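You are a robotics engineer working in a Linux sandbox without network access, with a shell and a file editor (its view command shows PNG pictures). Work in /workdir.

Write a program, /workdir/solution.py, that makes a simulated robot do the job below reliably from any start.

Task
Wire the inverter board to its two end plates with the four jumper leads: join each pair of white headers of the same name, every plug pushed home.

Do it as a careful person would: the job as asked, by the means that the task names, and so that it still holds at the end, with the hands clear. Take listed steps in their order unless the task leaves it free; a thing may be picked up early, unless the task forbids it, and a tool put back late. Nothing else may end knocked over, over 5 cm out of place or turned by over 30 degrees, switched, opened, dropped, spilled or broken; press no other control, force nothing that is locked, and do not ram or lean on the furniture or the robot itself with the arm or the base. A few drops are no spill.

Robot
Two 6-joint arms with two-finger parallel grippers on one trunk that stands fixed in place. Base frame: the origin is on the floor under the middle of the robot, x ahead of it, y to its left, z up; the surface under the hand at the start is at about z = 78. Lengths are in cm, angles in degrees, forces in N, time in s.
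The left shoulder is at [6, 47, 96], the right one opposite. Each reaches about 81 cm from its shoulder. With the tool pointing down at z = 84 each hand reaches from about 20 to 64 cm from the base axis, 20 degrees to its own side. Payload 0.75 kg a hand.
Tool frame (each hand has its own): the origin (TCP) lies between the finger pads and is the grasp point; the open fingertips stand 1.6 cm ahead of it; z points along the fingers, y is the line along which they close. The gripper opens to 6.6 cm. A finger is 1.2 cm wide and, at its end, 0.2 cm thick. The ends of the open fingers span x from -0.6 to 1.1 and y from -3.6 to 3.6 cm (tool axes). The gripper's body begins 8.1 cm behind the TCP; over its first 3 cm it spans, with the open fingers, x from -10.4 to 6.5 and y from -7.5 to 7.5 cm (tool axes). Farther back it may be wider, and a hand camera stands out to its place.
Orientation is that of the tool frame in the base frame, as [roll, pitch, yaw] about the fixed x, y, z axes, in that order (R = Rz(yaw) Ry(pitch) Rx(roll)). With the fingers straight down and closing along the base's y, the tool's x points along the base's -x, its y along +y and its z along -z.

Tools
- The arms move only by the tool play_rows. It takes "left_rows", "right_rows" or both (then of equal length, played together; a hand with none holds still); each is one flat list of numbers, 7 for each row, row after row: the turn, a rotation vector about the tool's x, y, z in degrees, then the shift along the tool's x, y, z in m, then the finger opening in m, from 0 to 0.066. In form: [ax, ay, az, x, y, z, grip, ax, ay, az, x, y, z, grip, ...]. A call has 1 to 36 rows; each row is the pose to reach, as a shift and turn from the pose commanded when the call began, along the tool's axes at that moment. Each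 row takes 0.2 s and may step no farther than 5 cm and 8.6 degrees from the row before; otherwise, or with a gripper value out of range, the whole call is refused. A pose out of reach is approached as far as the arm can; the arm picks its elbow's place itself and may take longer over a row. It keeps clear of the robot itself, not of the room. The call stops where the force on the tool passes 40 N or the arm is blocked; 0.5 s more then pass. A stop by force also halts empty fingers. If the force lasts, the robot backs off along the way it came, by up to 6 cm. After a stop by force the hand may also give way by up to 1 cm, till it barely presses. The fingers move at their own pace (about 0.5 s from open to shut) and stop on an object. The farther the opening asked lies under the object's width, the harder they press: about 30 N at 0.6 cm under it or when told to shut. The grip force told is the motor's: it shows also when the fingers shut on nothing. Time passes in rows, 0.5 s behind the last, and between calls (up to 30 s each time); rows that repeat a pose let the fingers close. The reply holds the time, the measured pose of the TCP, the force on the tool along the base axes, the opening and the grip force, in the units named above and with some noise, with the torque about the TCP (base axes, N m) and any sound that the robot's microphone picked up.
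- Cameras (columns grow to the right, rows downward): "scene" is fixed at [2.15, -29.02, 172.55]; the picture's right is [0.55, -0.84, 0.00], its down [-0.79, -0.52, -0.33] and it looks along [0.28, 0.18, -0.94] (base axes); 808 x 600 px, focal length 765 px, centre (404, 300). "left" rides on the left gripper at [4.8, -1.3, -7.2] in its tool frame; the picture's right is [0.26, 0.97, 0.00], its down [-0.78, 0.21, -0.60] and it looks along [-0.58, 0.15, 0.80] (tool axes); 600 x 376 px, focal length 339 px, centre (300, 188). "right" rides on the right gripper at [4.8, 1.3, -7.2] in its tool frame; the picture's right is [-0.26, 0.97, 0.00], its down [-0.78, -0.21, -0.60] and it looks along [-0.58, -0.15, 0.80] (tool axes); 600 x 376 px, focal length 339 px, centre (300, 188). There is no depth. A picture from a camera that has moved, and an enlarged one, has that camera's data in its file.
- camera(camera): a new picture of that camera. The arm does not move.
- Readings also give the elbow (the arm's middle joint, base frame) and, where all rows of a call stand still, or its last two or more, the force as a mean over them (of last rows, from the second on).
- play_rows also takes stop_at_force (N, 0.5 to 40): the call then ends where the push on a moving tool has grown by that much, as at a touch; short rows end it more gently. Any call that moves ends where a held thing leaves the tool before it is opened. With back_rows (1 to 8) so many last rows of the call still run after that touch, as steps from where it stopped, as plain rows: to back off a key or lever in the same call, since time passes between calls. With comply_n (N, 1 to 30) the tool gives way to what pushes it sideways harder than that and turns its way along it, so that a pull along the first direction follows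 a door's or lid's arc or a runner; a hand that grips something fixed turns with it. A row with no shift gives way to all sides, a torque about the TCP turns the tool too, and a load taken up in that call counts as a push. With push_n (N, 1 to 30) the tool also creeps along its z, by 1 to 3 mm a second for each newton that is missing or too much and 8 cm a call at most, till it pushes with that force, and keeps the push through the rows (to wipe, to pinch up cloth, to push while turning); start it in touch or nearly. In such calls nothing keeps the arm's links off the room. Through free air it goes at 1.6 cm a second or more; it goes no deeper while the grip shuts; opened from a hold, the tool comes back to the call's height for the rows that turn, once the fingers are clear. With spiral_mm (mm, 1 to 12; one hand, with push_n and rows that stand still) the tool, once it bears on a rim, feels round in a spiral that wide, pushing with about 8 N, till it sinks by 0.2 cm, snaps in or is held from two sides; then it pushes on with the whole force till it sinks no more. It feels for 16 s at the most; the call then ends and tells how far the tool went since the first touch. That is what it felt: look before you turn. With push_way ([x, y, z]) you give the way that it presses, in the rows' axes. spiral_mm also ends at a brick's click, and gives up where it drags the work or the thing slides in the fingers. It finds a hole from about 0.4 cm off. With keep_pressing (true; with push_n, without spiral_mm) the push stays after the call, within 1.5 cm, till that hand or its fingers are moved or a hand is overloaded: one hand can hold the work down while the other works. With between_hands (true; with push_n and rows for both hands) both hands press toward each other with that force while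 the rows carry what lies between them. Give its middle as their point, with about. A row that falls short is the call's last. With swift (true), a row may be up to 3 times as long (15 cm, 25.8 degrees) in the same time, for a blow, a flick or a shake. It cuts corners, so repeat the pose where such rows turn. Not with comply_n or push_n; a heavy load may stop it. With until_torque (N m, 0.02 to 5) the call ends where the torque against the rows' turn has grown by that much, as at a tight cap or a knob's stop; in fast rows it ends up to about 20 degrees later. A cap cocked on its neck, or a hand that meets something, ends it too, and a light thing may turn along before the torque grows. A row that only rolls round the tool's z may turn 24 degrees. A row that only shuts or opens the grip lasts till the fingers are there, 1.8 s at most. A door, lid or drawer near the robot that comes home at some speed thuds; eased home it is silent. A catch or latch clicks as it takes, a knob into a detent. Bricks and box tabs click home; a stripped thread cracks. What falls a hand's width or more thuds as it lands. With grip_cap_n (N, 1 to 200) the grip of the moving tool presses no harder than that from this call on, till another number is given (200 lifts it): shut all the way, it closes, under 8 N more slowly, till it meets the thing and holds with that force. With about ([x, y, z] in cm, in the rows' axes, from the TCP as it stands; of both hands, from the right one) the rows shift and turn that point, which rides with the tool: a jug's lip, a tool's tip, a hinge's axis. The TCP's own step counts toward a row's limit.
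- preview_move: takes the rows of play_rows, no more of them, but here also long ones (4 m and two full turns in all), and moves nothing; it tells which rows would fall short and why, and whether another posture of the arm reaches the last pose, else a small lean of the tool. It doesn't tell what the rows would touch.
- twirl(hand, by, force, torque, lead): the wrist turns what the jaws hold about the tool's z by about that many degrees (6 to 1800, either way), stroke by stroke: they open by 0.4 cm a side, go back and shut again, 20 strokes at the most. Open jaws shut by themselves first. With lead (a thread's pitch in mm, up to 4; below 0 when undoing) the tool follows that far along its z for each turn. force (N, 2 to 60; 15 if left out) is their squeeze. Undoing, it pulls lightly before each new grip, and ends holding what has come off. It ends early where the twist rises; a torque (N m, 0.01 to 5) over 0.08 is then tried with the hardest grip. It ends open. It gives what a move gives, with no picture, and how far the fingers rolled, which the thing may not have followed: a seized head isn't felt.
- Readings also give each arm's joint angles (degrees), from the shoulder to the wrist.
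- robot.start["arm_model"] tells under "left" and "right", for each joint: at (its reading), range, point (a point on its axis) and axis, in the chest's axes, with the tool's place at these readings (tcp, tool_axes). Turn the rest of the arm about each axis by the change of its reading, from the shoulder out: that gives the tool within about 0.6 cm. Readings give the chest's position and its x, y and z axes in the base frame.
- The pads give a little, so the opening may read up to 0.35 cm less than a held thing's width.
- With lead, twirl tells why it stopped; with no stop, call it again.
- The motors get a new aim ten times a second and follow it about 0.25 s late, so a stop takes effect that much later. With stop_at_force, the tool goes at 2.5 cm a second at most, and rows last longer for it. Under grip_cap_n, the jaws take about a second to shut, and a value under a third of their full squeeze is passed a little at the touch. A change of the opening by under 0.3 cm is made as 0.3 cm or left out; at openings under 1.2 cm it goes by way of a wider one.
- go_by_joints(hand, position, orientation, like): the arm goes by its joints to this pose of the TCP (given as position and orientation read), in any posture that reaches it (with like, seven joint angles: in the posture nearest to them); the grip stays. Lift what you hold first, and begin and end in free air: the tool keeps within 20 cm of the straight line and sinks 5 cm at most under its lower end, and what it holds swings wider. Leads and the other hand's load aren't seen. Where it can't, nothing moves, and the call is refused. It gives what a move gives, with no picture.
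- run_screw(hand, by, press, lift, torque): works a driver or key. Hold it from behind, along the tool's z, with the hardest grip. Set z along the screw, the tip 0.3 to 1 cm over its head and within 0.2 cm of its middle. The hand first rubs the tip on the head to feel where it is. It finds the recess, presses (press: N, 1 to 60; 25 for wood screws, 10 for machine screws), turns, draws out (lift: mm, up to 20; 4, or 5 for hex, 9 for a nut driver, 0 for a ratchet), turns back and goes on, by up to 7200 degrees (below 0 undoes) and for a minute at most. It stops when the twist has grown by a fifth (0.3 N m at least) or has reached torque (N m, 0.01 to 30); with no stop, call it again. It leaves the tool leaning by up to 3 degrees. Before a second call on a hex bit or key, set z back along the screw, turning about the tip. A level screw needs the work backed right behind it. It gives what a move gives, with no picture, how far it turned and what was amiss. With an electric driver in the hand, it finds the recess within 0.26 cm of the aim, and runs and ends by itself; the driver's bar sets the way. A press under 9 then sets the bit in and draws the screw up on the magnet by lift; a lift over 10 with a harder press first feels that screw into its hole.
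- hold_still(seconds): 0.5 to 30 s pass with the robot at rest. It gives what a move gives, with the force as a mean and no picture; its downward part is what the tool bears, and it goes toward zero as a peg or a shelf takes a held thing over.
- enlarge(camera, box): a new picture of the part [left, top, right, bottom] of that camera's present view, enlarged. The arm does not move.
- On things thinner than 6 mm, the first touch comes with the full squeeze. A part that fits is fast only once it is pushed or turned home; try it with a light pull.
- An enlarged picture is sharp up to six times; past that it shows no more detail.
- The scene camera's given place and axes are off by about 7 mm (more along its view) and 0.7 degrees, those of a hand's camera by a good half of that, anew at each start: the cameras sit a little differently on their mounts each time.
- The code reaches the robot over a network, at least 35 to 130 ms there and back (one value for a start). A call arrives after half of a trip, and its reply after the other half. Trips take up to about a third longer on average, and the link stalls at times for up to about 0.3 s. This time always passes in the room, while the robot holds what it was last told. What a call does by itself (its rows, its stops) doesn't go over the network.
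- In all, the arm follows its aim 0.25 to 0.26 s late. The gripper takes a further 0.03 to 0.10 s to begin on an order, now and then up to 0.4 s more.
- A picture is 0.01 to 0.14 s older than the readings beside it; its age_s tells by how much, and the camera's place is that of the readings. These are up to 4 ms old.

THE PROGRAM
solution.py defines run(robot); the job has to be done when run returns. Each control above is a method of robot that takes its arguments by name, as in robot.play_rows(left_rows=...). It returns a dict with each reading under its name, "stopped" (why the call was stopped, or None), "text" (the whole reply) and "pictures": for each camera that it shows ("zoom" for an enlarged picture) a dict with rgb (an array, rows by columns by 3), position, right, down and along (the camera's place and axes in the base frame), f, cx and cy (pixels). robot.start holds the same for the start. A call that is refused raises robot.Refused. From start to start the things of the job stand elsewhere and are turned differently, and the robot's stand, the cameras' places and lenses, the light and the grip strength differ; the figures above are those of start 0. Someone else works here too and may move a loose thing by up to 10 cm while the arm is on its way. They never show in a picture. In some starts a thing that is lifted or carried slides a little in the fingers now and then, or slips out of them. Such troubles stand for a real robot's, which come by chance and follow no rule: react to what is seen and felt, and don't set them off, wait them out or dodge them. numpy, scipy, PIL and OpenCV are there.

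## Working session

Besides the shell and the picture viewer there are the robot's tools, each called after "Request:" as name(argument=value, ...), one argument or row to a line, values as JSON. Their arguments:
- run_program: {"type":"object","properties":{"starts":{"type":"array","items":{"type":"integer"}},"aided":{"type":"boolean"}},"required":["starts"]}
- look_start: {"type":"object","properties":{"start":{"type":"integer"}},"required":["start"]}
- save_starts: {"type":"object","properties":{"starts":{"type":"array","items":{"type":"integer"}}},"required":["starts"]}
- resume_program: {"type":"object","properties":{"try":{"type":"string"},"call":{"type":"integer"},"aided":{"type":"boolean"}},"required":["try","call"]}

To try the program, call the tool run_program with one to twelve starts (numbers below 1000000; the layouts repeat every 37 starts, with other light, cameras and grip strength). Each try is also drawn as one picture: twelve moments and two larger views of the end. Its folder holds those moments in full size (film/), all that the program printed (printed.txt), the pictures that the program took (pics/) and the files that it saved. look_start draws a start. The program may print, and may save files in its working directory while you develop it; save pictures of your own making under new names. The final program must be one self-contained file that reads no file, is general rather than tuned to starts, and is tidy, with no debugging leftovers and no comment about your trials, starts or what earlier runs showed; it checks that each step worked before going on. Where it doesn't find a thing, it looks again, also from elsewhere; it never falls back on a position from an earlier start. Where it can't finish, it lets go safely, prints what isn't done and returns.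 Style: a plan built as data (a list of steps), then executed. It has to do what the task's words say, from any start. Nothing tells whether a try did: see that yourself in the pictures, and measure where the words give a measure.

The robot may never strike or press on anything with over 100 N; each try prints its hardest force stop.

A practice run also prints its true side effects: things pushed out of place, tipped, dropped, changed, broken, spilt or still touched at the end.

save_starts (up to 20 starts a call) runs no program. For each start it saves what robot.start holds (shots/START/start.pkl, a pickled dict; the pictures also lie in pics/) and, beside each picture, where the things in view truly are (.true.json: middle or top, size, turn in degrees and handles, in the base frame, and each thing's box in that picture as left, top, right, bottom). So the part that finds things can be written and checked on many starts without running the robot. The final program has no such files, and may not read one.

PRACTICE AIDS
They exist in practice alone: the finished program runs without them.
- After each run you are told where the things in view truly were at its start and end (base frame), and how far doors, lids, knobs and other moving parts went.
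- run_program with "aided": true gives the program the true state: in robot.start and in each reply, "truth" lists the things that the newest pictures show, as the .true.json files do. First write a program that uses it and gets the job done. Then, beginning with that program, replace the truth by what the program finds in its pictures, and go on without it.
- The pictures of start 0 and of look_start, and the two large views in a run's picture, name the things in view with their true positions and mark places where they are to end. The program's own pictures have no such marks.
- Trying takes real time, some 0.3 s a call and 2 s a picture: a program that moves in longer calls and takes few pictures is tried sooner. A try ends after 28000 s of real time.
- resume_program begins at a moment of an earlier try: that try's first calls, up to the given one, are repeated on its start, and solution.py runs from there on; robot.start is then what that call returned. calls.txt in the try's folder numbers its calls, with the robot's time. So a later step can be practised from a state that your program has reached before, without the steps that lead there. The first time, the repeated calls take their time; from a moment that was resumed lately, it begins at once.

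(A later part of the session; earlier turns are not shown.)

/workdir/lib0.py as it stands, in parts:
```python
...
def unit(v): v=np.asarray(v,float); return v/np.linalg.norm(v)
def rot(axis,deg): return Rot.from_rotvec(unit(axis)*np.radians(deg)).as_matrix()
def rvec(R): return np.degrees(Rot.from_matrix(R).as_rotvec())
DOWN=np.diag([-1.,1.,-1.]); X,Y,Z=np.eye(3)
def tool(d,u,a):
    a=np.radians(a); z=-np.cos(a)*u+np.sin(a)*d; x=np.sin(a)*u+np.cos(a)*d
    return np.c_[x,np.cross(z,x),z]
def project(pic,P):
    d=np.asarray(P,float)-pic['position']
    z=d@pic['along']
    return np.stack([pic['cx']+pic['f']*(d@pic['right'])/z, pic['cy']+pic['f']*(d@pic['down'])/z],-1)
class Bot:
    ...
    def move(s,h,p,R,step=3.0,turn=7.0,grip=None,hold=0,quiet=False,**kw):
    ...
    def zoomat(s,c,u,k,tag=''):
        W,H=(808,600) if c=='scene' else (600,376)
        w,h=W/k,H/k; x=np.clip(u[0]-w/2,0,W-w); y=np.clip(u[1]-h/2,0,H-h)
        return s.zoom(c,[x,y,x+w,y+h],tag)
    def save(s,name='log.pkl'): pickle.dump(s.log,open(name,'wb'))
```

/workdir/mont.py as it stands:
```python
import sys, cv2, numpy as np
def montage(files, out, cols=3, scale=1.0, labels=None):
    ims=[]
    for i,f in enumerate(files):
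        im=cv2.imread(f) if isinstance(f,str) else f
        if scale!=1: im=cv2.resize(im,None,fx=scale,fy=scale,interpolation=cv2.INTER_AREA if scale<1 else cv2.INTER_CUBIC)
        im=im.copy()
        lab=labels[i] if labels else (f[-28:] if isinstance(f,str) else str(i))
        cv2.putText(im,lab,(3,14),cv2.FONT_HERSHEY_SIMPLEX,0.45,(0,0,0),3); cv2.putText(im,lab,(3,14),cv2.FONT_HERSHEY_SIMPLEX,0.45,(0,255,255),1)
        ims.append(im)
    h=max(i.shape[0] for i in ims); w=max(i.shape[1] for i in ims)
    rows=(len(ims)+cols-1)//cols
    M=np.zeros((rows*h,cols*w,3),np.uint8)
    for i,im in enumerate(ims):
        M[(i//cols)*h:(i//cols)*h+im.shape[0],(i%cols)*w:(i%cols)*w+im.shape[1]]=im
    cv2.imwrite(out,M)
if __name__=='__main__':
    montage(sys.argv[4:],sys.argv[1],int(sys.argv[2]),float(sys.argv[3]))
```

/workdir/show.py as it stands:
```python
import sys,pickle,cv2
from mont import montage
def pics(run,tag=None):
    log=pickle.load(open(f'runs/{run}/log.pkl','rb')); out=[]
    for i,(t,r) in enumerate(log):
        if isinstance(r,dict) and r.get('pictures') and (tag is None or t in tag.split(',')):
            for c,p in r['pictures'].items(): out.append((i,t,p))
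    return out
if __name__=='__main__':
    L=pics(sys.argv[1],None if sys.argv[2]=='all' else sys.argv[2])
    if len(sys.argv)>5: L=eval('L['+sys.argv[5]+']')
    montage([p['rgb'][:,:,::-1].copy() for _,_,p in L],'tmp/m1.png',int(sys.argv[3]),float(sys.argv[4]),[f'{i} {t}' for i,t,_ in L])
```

View /workdir/tmp/m2.png

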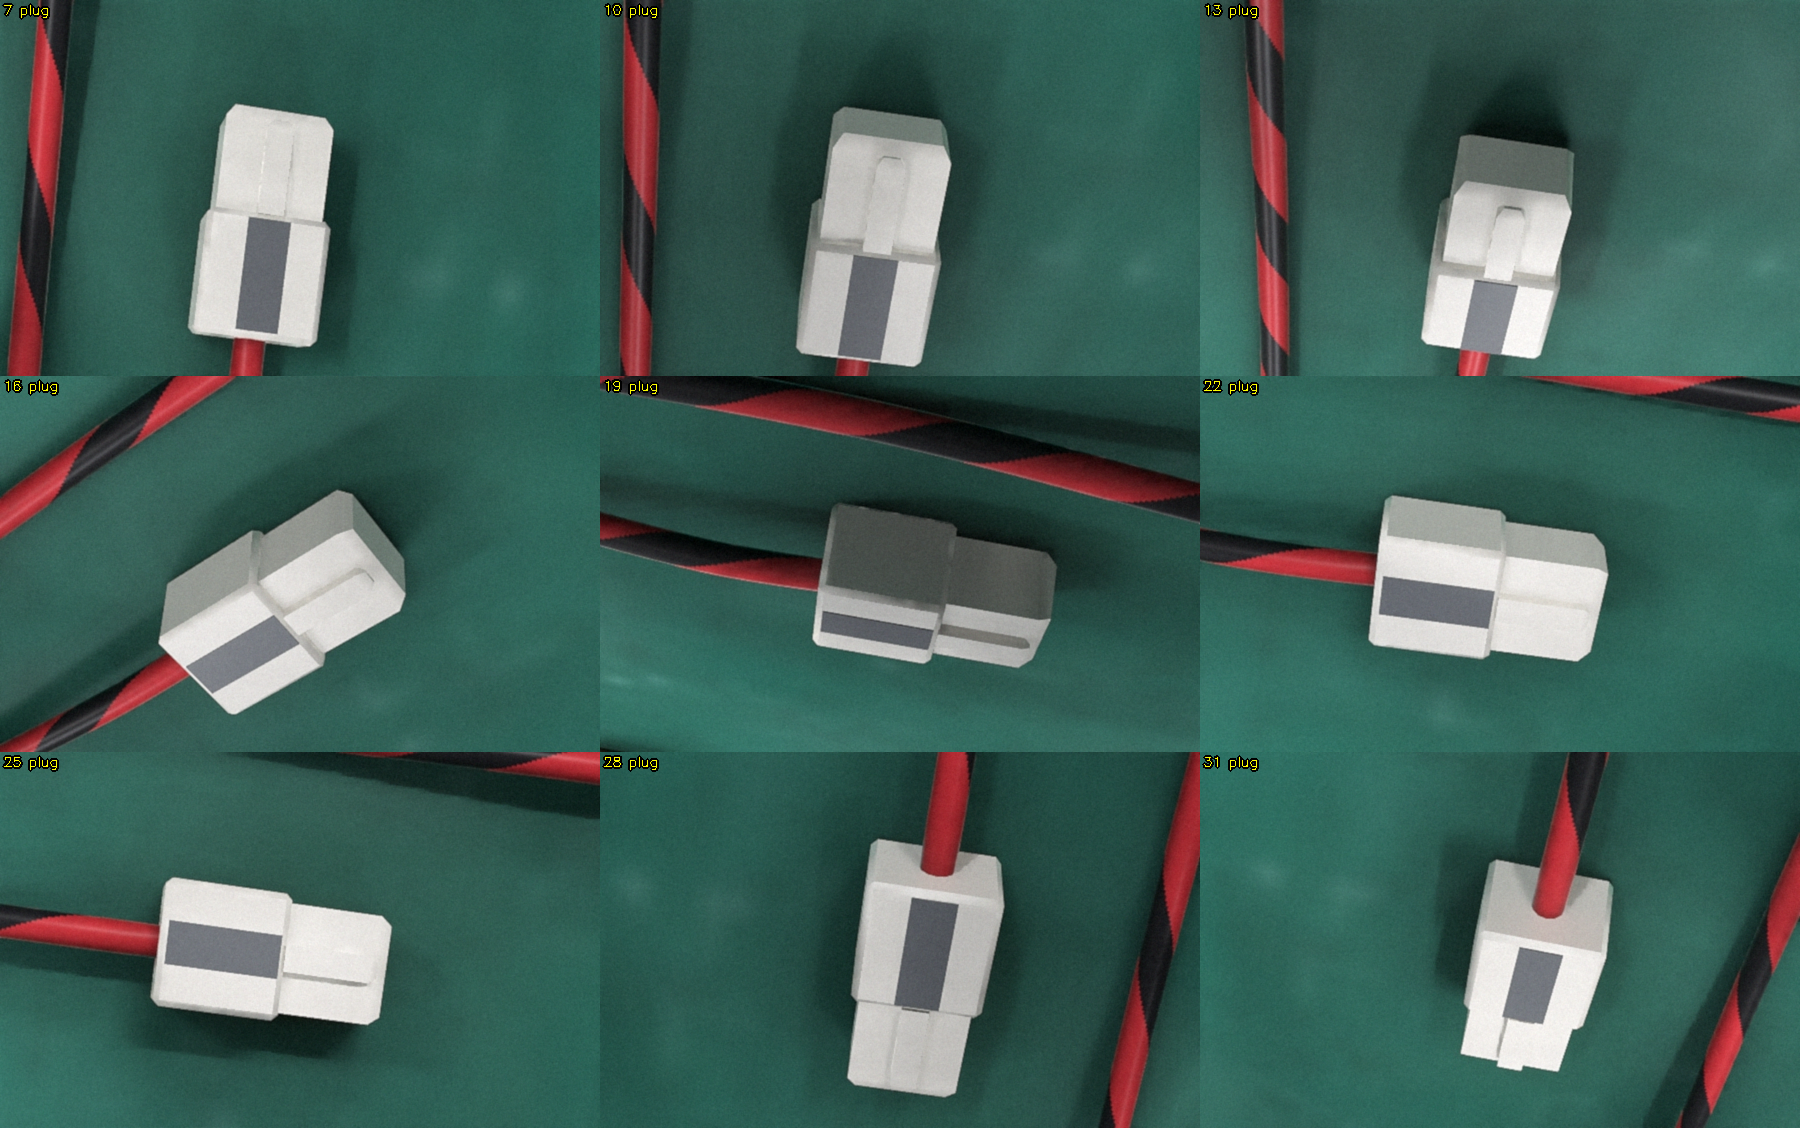

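View /workdir/tmp/m1.png

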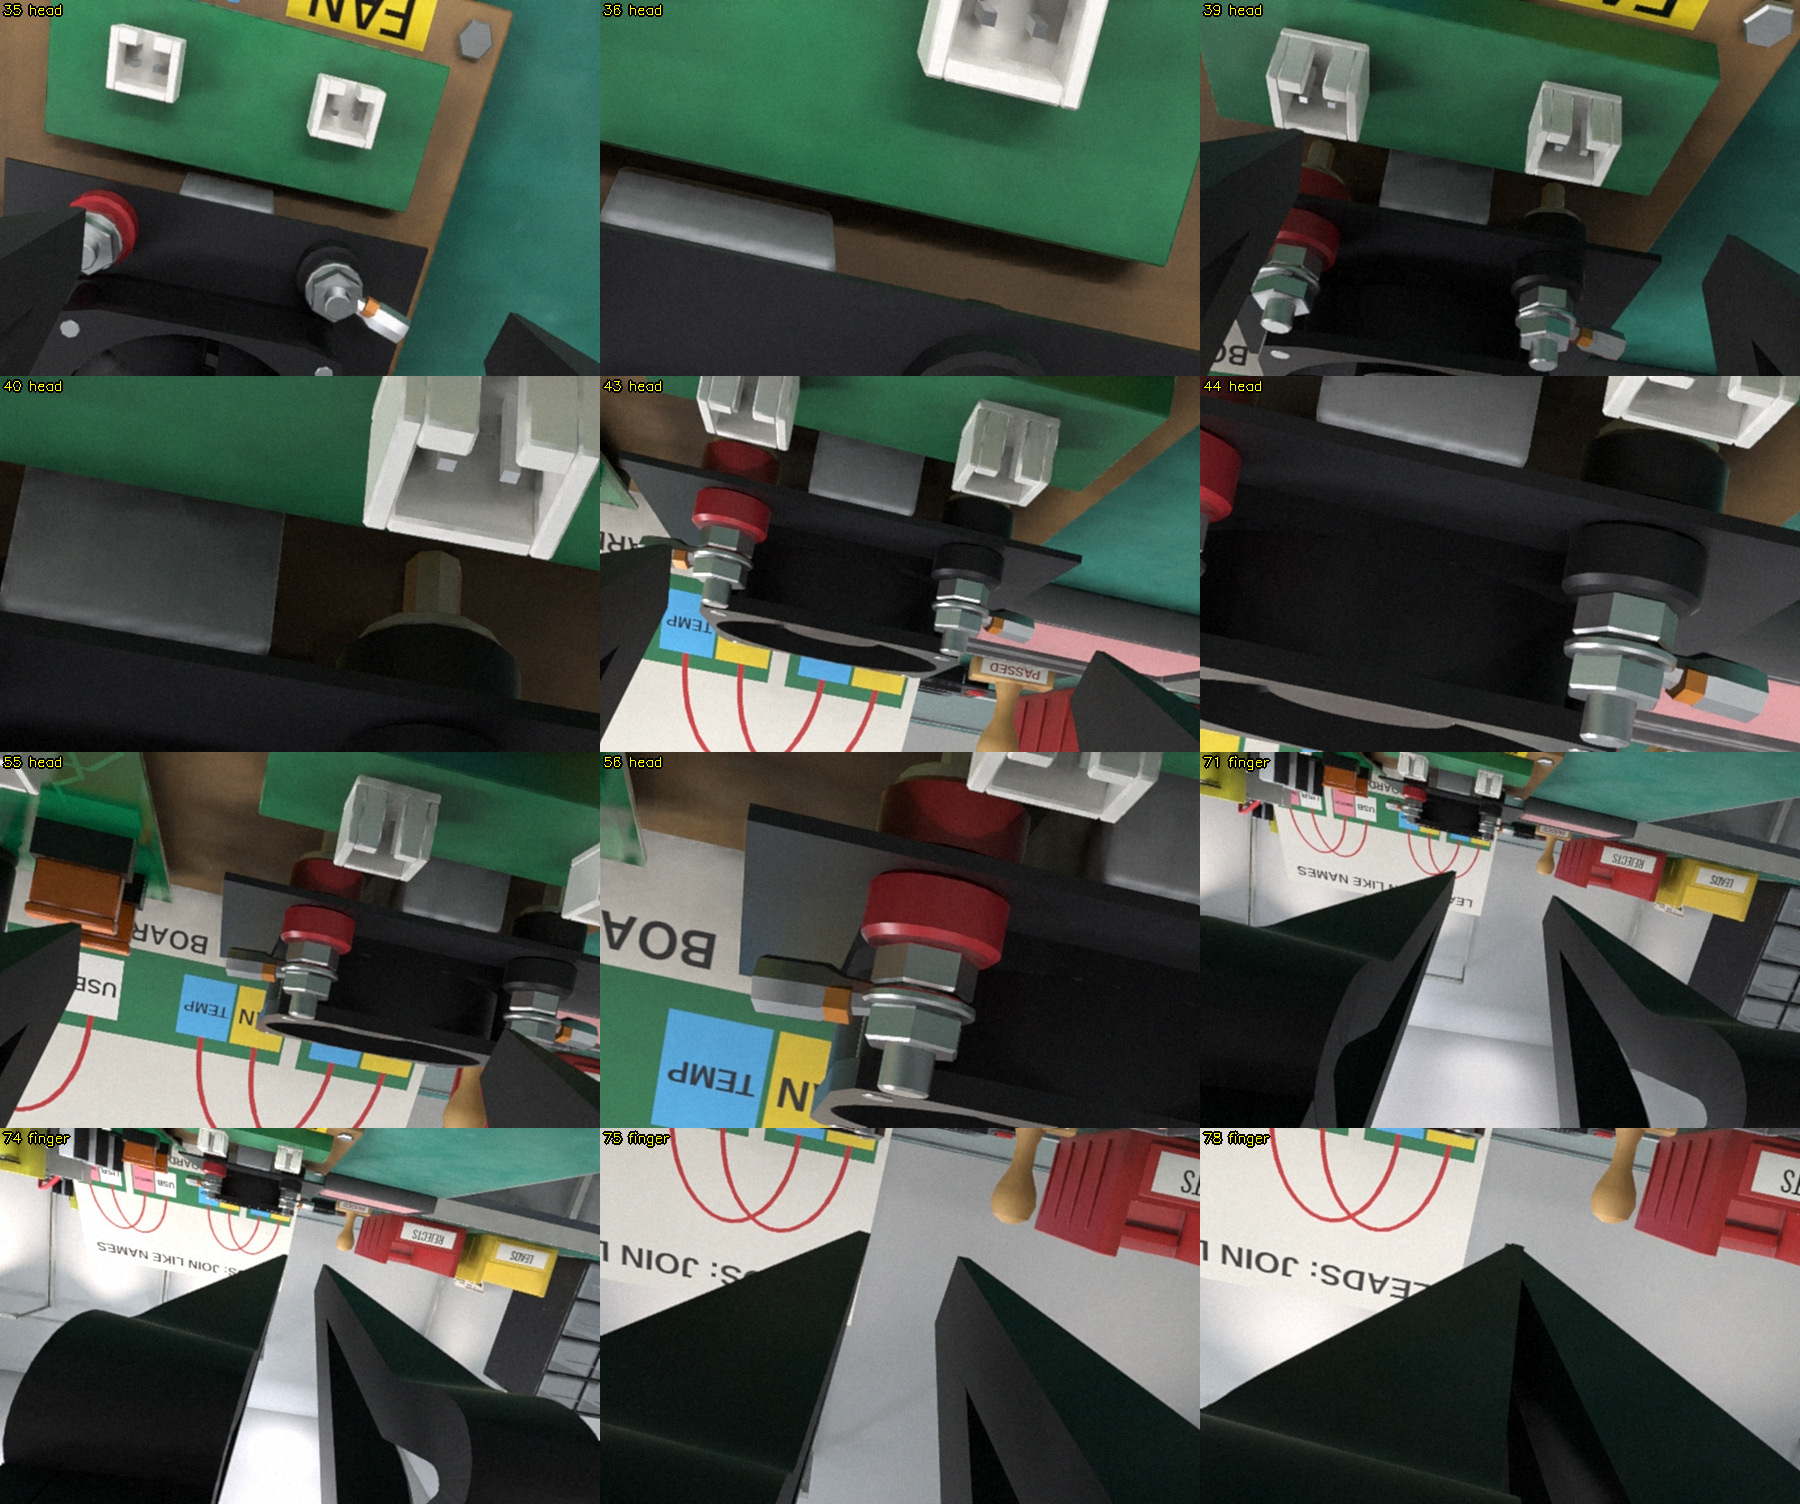

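```bash
cd /workdir; python3 - <<'EOF'
from show import *
import numpy as np
exec(open('lib0.py').read())
L=pics('006_start0','scene')
# orthophoto at z=78.6
for z in (78.6,):
    s=40
    xs=np.arange(52,33,-1/s); ys=np.arange(9,-36,-1/s)
    G=np.stack(np.meshgrid(xs,ys,indexing='ij')+(np.full((len(xs),len(ys)),z),),-1)
    out=np.zeros(G.shape,np.uint8)
    for _,_,p in L:
        u=project(p,G).astype(np.float32)
        im=cv2.remap(p['rgb'],u[...,0]-0.5,u[...,1]-0.5,cv2.INTER_LINEAR)
        m=(u[...,0]>2)&(u[...,0]<806)&(u[...,1]>2)&(u[...,1]<598)
        out[m]=im[m]
    out=out[:,:,::-1].copy()
    for x in range(34,52,2): cv2.putText(out,str(x),(0,int((52-x)*s)),0,0.4,(0,255,255)); cv2.line(out,(20,int((52-x)*s)),(35,int((52-x)*s)),(0,255,255))
    for y in range(-34,9,2): cv2.putText(out,str(y),(int((9-y)*s),755),0,0.4,(0,255,255)); cv2.line(out,(int((9-y)*s),730),(int((9-y)*s),745),(0,255,255))
    cv2.imwrite('tmp/m1.png',out)
EOF
```

```text
(no output)
```

View /workdir/tmp/m1.png

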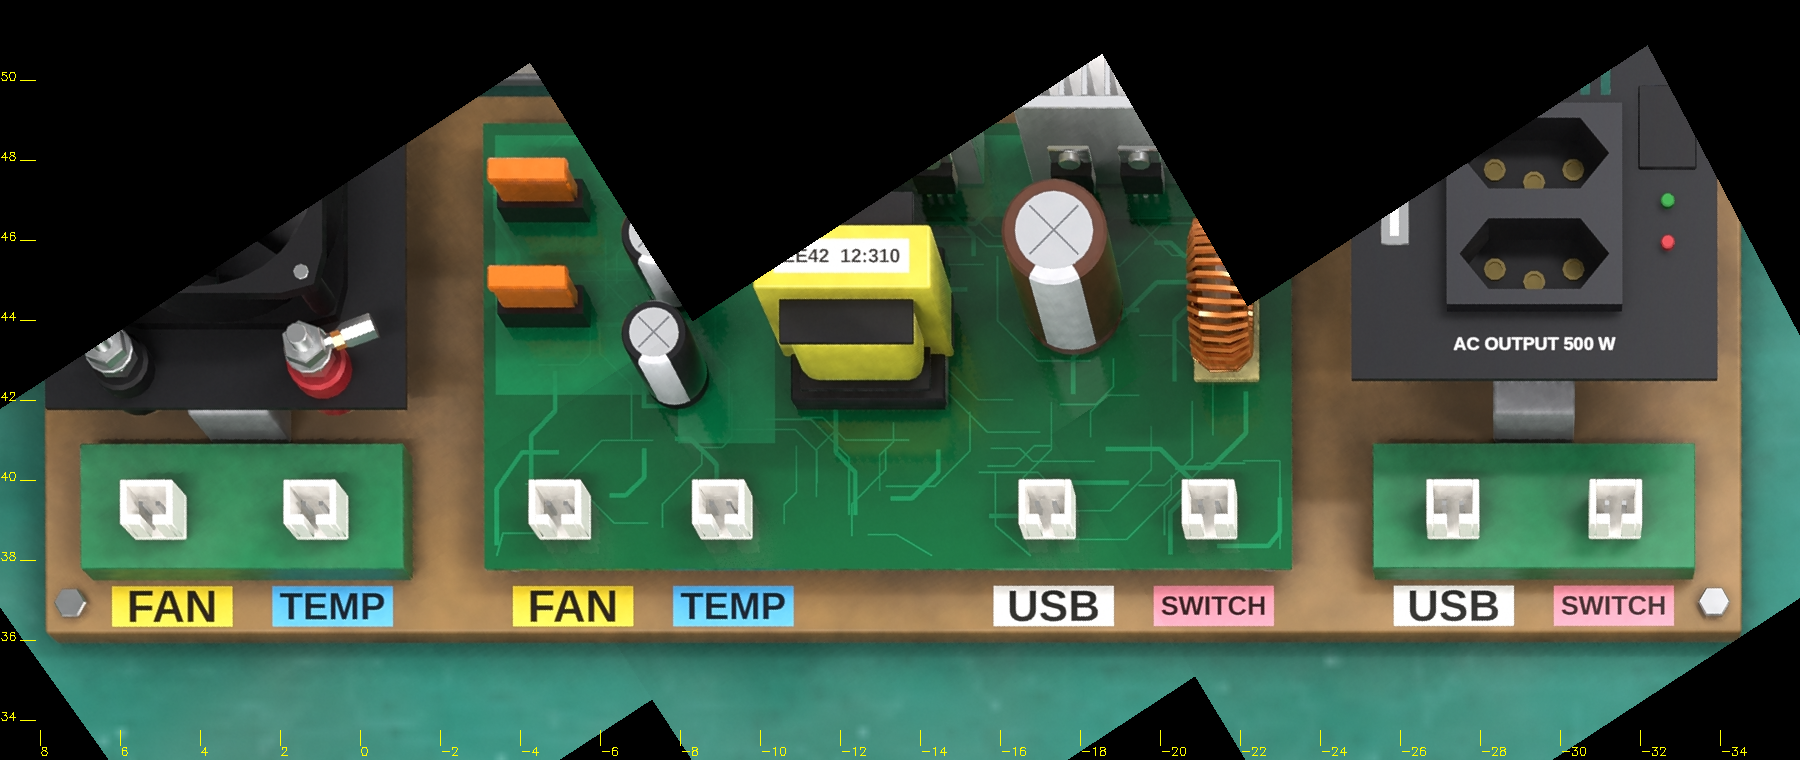

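```bash
cd /workdir; cat > cal.py <<'EOF'
exec(open('lib0.py').read())
from show import pics, montage
from scipy.optimize import least_squares
import itertools
def proj(pic,Pc): return np.stack([pic['cx']+pic['f']*Pc[...,0]/Pc[...,2],pic['cy']+pic['f']*Pc[...,1]/Pc[...,2]],-1)
def camR(pic): return Rot.from_matrix(np.array([pic['right'],pic['down'],pic['along']])).as_matrix()
def sample(img,uv): return cv2.remap(img,(uv[...,0]-0.5).astype(np.float32),(uv[...,1]-0.5).astype(np.float32),cv2.INTER_LINEAR,borderMode=cv2.BORDER_REPLICATE)
def search(img,uv,n,reach,thr=3):
    s=np.arange(-reach-1,reach+1.01,0.5); t=np.stack([-n[:,1],n[:,0]],-1)
    prof=sum(sample(img,uv[:,None]+n[:,None]*s[None,:,None]+t[:,None]*k) for k in (-2,-1,0,1,2))/5
    g=(prof[:,:-4]-prof[:,4:])/2; s=s[2:-2]
    i=np.clip(np.argmax(g*np.exp(-0.5*(s/reach)**2),1),1,len(s)-2); k=np.arange(len(g))
    a,b,c=g[k,i-1],g[k,i],g[k,i+1]
    off=s[i]+0.5*np.clip(0.5*(a-c)/np.minimum(a-2*b+c,-1e-6),-1,1)
    return off,b>thr
def hull_edges(V2,others,step):
    idx=cv2.convexHull(V2.astype(np.float32),returnPoints=False).ravel(); c=V2[idx].mean(0); out=[]
    for a,b in zip(idx,np.roll(idx,-1)):
        out+=seg(V2,a,b,c,step,others)
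    return out
def seg(V2,a,b,c,step,others=(),sign=1):
    d=V2[b]-V2[a]; L=np.linalg.norm(d)
    if L<6: return []
    n=np.array([d[1],-d[0]])/L
    if n@(V2[a]-c)*sign<0: n=-n
    out=[]
    for t in np.linspace(3,L-3,max(1,int(L/step)))/L if L>10 else [0.5]:
        u=V2[a]+t*d
        if all(cv2.pointPolygonTest(o,(float(u[0]),float(u[1])),True)<-3 for o in others): out.append((a,b,t,n))
    return out
def hull(V2): return cv2.convexHull(V2.astype(np.float32))
EOF
cat > calplug.py <<'EOF'
exec(open('cal.py').read())
names=dict(bw=0.55,bt=0.45,z0=-1.0,z1=0.1,c=0.05,nw=0.46,nt=0.33,nb=0.33,z2=1.0,tc=0.1,tl=0.1,sw=0.18,s0=-0.95,s1=0.05,sx=0.45)
def verts(m):
    body=[]
    for sx,sy,(z,sz) in itertools.product((1,-1),(1,-1),((m['z0'],-1),(m['z1'],1))):
        for k in range(3):
            v=np.array([sx*m['bt'],sy*m['bw'],z])-m['c']*np.array([sx,sy,sz]); v[k]+=m['c']*[sx,sy,sz][k]; body.append(v)
    nose=[[x,sy*w,z] for x in (m['nt'],-m['nb']) for sy in (1,-1) for w,z in ((m['nw'],m['z1']),(m['nw'],m['z2']-m['tl']),(m['nw']-m['tc'],m['z2']))]
    st=[[m['sx'],-m['sw'],m['s0']],[m['sx'],m['sw'],m['s0']],[m['sx'],m['sw'],m['s1']],[m['sx'],-m['sw'],m['s1']]]
    return np.array(body+nose+st)
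L=[p for _,_,p in pics('006_start0','plug')]
# rough starts: stripe corners by threshold + nominal pose
Rp=np.c_[Z,np.cross(rot(Z,3)@Y,Z),rot(Z,3)@Y]; P=np.array([29.8,9.6,78.45])
poses=[]
for p in L:
    C=camR(p); R=C@Rp; t=C@(P-p['position'])
    im=p['rgb'].astype(int); m=((im.min(2)>60)&(im[...,0]>im[...,1]*0.8)&(im[...,0]<im[...,1]*1.3)).astype(np.uint8)
    n,lab,st,ce=cv2.connectedComponentsWithStats(m); k=1+np.argmax(st[1:,4])
    u=ce[k]; t=np.array([(u[0]-p['cx'])/p['f'],(u[1]-p['cy'])/p['f'],1])*t[2]
    poses.append(np.r_[Rot.from_matrix(R).as_rotvec(),t])
poses=np.array(poses); m=dict(names)
def cam(pose,V): return V@Rot.from_rotvec(pose[:3]).as_matrix().T+pose[3:]
for it,reach in enumerate([20,14,10,6,4,4,3,3,3,3]):
    V=verts(m); obs=[]
    for p,pose in zip(L,poses):
        V2=proj(p,cam(pose,V)); img=cv2.GaussianBlur(p['rgb'].min(2).astype(np.float32),(0,0),0.7)
        hb,hn=hull(V2[:24]),hull(V2[24:36])
        S=hull_edges(V2[:24],[hn],5)+[(a+24,b+24,t,n) for a,b,t,n in hull_edges(V2[24:36],[hb],5)]
        for a in range(4): S+=seg(V2,36+a,36+(a+1)%4,V2[36:40].mean(0),5,sign=-1)
        a,b,t,n=[np.array(x) for x in zip(*S)]
        uv=proj(p,cam(pose,V[a]+(V[b]-V[a])*t[:,None])); off,ok=search(img,uv,n,reach)
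        ok&=(uv[:,1]<370)
        obs.append((a[ok],b[ok],t[ok],n[ok],(uv+n*off[:,None])[ok]))
    free=[k for k in names if k not in('bw','z0')] if it>=4 else []
    def res(x):
        mm=dict(m); mm.update(zip(free,x)); V=verts(mm); r=[]
        for p,pose,(a,b,t,n,uv) in zip(L,x[len(free):].reshape(-1,6),obs):
            r.append(((proj(p,cam(pose,V[a]+(V[b]-V[a])*t[:,None]))-uv)*n).sum(1))
        return np.concatenate(r)
    s=least_squares(res,np.r_[[m[k] for k in free],poses.ravel()],loss='cauchy',f_scale=max(0.4,reach/6),max_nfev=15)
    m.update(zip(free,s.x)); poses=s.x[len(free):].reshape(-1,6); print(it,np.median(np.abs(s.fun)))
print({k:round(float(v),3) for k,v in m.items()})
ims=[]; V=verts(m)
for p,pose,o in zip(L,poses,obs):
    im=p['rgb'][:,:,::-1].copy(); V2=proj(p,cam(pose,V))
    for h in (V2[:24],V2[24:36],V2[36:]): cv2.polylines(im,[((hull(h)-0.5)*16).astype(np.int32)],True,(0,255,255),1,cv2.LINE_AA,4)
    ims.append(im); C=camR(p); R=Rot.from_rotvec(pose[:3]).as_matrix()
    print('rot err',rvec(C.T@R@Rp.T),'plug seen at',C.T@pose[3:]+p['position'],'dist',pose[5].round(2))
montage(ims,'tmp/m1.png',3)
EOF
time python3 calplug.py
```

```text
0 0.9933377064291229
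1 0.7594950610723833
2 0.6283615190330003
3 0.4918132389361368
4 0.14808676401179044
5 0.14632626213780492
6 0.14053089458574214
7 0.13553866934815603
8 0.13676386548932215
9 0.1365773586501416
{'bw': 0.55, 'bt': 0.436, 'z0': -1.0, 'z1': 0.102, 'c': 0.059, 'nw': 0.479, 'nt': 0.32, 'nb': 0.323, 'z2': 0.997, 'tc': 0.054, 'tl': 0.103, 'sw': 0.187, 's0': -0.931, 's1': 0.045, 'sx': 0.447}
rot err [-0.1   0.31  2.56] plug seen at [29.65  9.29 77.61] dist 12.21
rot err [-1.47  0.95  3.  ] plug seen at [29.78  8.85 77.94] dist 11.56
rot err [0.26 1.47 3.14] plug seen at [30.01  8.67 78.27] dist 11.8
rot err [-0.93  1.36  2.96] plug seen at [30.29  9.13 78.06] dist 12.04
rot err [-2.13  0.09  1.48] plug seen at [30.5  10.02 78.24] dist 12.01
rot err [-0.81  1.38  2.94] plug seen at [30.24  9.6  78.  ] dist 12.19
rot err [1.87 1.08 2.65] plug seen at [29.97  9.45 77.88] dist 12.13
rot err [-1.43  0.99  3.17] plug seen at [29.5  10.15 77.91] dist 11.57
rot err [-2.02  0.36  2.86] plug seen at [29.37 10.35 78.12] dist 12.4
real	0m3.906s
user	0m7.102s
sys	0m0.086s
```

View /workdir/tmp/m1.png

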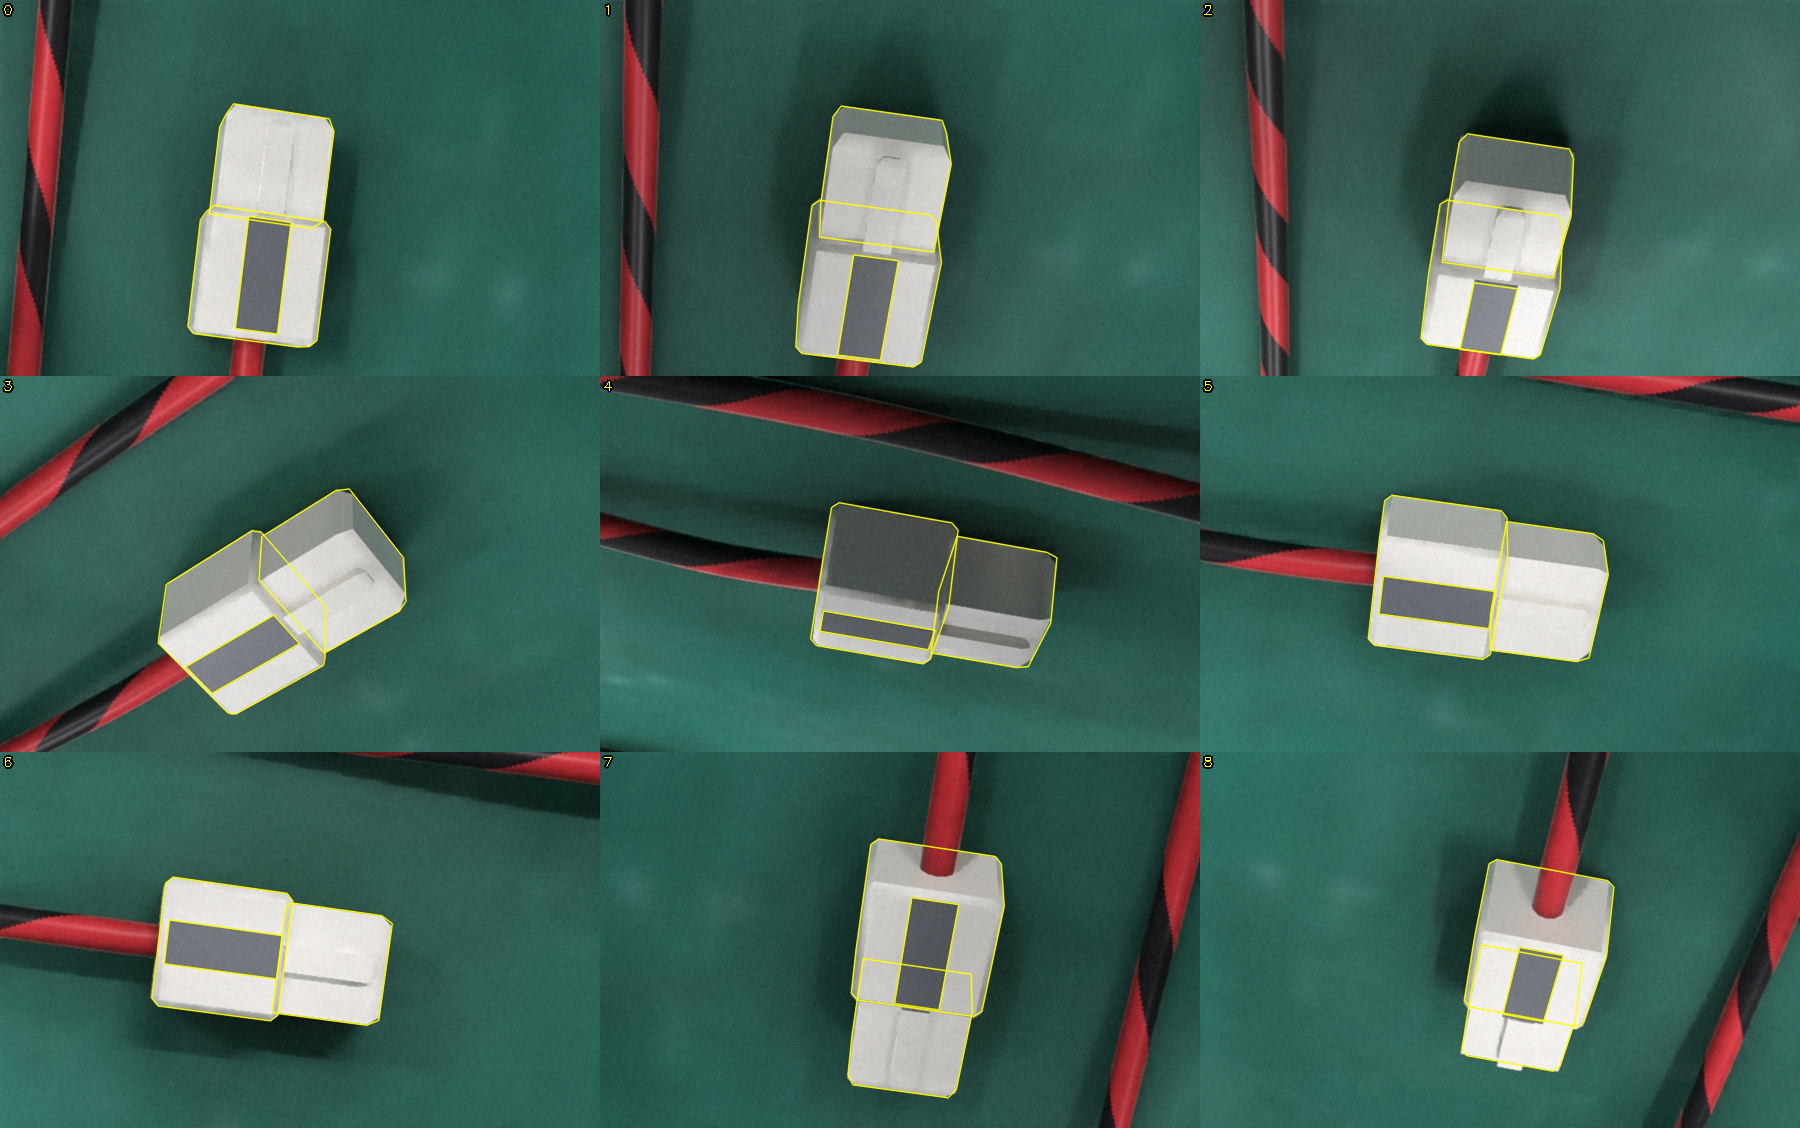

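```bash
cd /workdir; cat > exp.py <<'EOF'
def run(robot):
    b=Bot(robot)
    b.move('right',[28,-45,105],DOWN)
    b.move('left',[28,25,105],DOWN)
    def view(h,P,R,dist,ks=(5,),tag=''):
        b.move(h,P-R[:,2]*dist,R,hold=2)
        p=b.cam(h,tag+'_full')
        for k in ks: b.zoomat(h,project(p,P),k,tag)
    for h,ys in (('left',(4.7,)),('right',(-27.3,-21.3))):
      for hy in ys:
        H=np.array([38.7,hy,80.0])
        view(h,H,tool(-X,Z,25),4,(2,5),'head')
        view(h,H,tool(-X,Z,0),4,(2,5),'head')
        view(h,H,tool(-X,Z,-25),4,(2,5),'head')
        view(h,H+Z*0.5,tool(-X,Z,-50),3.5,(2,4),'head')
        view(h,H,tool(unit([-1,0.8,0]),Z,-15),4,(2,5),'head')
        view(h,H,tool(unit([-1,-0.8,0]),Z,-15),4,(2,5),'head')
      b.move(h,[28,25 if h=='left' else -45,100],DOWN)
    b.save()
EOF
cat lib0.py kin.py exp.py > solution.py
```

```text
(no output)
```

Request:
run_program(
  starts=[0],
)

```text
start 0: the program ran to its end; ended at 56 s after 76 calls; force stops 0; side effects: none; picture: runs/007_start0/film.png
truly, at the start (base frame, cm): jumper lead middle [28.3, 3.2, 78.2]; white jumper plug middle [27.5, 13.7, 78.4], turned -176.0 degrees; white jumper plug middle [29.1, -7.2, 78.4], turned 4.0 degrees; jumper lead middle [31.2, -34.7, 78.2]; white jumper plug middle [28.7, -24.5, 78.4], turned -167.0 degrees; white jumper plug middle [33.6, -44.9, 78.4], turned 13.0 degrees; jumper lead middle [30.4, -0.9, 78.2]; white jumper plug middle [29.8, 9.6, 78.4], turned -177.0 degrees; white jumper plug middle [31.0, -11.4, 78.4], turned 3.0 degrees; jumper lead middle [32.4, -29.9, 78.2]; white jumper plug middle [30.0, -19.7, 78.4], turned -167.0 degrees; white jumper plug middle [34.8, -40.1, 78.4], turned 13.0 degrees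; wiring chart middle [53.1, -3.5, 84.2], turned -90.0 degrees; fan plate of the leaning inverter of the left stac middle [61.4, 1.1, 79.8], turned -90.0 degrees; ink pad middle [59.0, 13.8, 78.8], turned -90.0 degrees; fan rotor of the leaning inverter of the left stac middle [62.7, 1.1, 80.4], turned to 0.0 degrees (shut 0.0, open 360.0)
truly, at the end (base frame, cm): jumper lead middle [28.3, 3.2, 78.2]; white jumper plug middle [27.5, 13.7, 78.4], turned -176.0 degrees; white jumper plug middle [29.1, -7.2, 78.4], turned 4.0 degrees; jumper lead middle [31.2, -34.7, 78.2]; white jumper plug middle [28.7, -24.5, 78.4], turned -167.0 degrees; white jumper plug middle [33.6, -44.9, 78.4], turned 13.0 degrees; jumper lead middle [30.4, -0.9, 78.2]; white jumper plug middle [29.8, 9.6, 78.4], turned -177.0 degrees; white jumper plug middle [31.0, -11.4, 78.4], turned 3.0 degrees; jumper lead middle [32.4, -29.9, 78.2]; white jumper plug middle [30.0, -19.7, 78.4], turned -167.0 degrees; white jumper plug middle [34.8, -40.1, 78.4], turned 13.0 degrees; ink pad middle [59.0, 13.8, 78.8], turned -90.0 degrees; red rocker switch of the inverter in work middle [61.8, -38.3, 79.8], turned to -11.0 degrees (shut -11.0, open 11.0); route card middle [53.8, -23.0, 78.1], turned -87.0 degrees; outlet plate of the inverter in work middle [63.8, -41.5, 79.1], turned 90.0 degrees
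truly, parts that move: fan rotor of the leaning inverter of the left stac turns from 0 (shut) to 360 (open) degrees: 0 at the start, 0 to 0 on the way, 0 at the end; red rocker switch of the inverter in work turns from -11 (shut) to 11 (open) degrees: -11 at the start, -11 to -11 on the way, -11 at the end
r [0.19 0.03 0.07] [ 0.1  0.1 -0.1] F [8.0, 0.8, 5.0] w 6.6 0.0 None t 1.4
move left [ 28.  25. 105.] err [-0.03 -0.29  0.05] [-0.3 -0.   0.1] F [6.5, -7.1, 1.7] w 6.6 0.1 None t 3.8
move left [40.39  4.7  83.63] err [ 0.11 -0.11  0.45] [-0.36 -0.2  -0.03] F [-7.8, 6.2, 2.9] w 6.6 0.1 None t 7.0
move left [38.7  4.7 84. ] err [-0.05  0.13 -0.85] [ 0.7  0.8 -0.1] F [11.3, -14.4, -3.0] w 6.6 0.1 None t 9.0
move left [37.01  4.7  83.63] err [-0.04  0.19 -0.77] [0.91 0.8  0.12] F [7.0, -13.8, -4.8] w 6.6 0.2 None t 11.1
move left [36.02  4.7  82.75] err [ 0.17 -0.3   0.75] [-0.96 -0.31  0.05] F [-0.6, -0.1, 2.8] w 6.6 0.2 None t 13.1
move left [37.89  5.35 83.86] err [-0.16  0.02  0.34] [-0.25 -0.31  0.16] F [-6.6, 10.4, 0.8] w 6.6 0.1 None t 15.9
move left [37.89  4.05 83.86] err [0.2  0.12 0.35] [-0.25 -0.46  0.01] F [-8.4, 15.4, 0.3] w 6.6 0.0 None t 19.5
move left [ 28.  25. 100.] err [-0.05 -0.23 -0.13] [-0.2 -0.2 -0. ] F [6.8, -7.7, 0.2] w 6.6 0.0 None t 22.3
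move right [ 40.39 -27.3   83.63] err [-0.16 -0.18  0.19] [-0.36 -0.1   0.17] F [-12.1, -5.3, 1.3] w 6.6 0.2 None t 25.4
move right [ 38.7 -27.3  84. ] err [ 0.12 -0.13 -0.49] [-0.5  0.8  0. ] F [10.5, 6.4, -4.3] w 6.6 0.0 None t 27.6
move right [ 37.01 -27.3   83.63] err [ 0.25 -0.03 -0.3 ] [-0.73  0.6  -0.13] F [7.8, 7.0, -4.0] w 6.6 0.1 None t 29.6
move right [ 36.02 -27.3   82.75] err [0.31 0.15 0.38] [ 0.25 -0.4  -0.19] F [2.1, 2.5, 4.5] w 6.6 0.0 None t 31.6
move right [ 37.89 -26.65  83.86] err [-0.13  0.01  0.08] [-0.06 -0.08  0.06] F [-7.7, -7.3, 0.6] w 6.6 0.0 None t 34.4
move right [ 37.89 -27.95  83.86] err [ 0.04  0.09 -0.3 ] [-0.31  0.39 -0.16] F [7.3, 5.5, -5.4] w 6.6 0.1 None t 38.0
move right [ 40.39 -21.3   83.63] err [-0.17 -0.11  0.09] [-0.45 -0.1   0.41] F [-13.6, -7.9, 0.9] w 6.6 0.3 None t 40.8
move right [ 38.7 -21.3  84. ] err [ 0.13 -0.26 -0.57] [-0.4  0.7 -0.1] F [10.7, 7.9, -3.4] w 6.6 0.0 None t 42.8
move right [ 37.01 -21.3   83.63] err [ 0.2  -0.21 -0.44] [-0.73  0.5  -0.33] F [7.4, 9.0, -5.3] w 6.6 0.0 None t 44.8
move right [ 36.02 -21.3   82.75] err [0.39 0.25 0.38] [ 0.06 -0.3  -0.32] F [1.4, 1.4, 5.3] w 6.6 0.1 None t 46.8
move right [ 37.89 -20.65  83.86] err [-0.1  -0.11  0.06] [-0.25 -0.31 -0.04] F [-7.5, -8.6, 0.2] w 6.6 0.0 None t 49.6
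move right [ 37.89 -21.95  83.86] err [ 0.02  0.01 -0.58] [-1.    0.48 -0.09] F [9.6, 8.6, -4.4] w 6.6 0.1 None t 53.2
move right [ 28. -45. 100.] err [-0.14  0.16 -0.6 ] [0.2 0.6 0.1] F [-1.1, 0.0, -6.2] w 6.6 0.1 None t 56.0
```

```bash
cd /workdir; python3 show.py 007_start0 head 3 1 "1:24:2"
```

```text
(no output)
```

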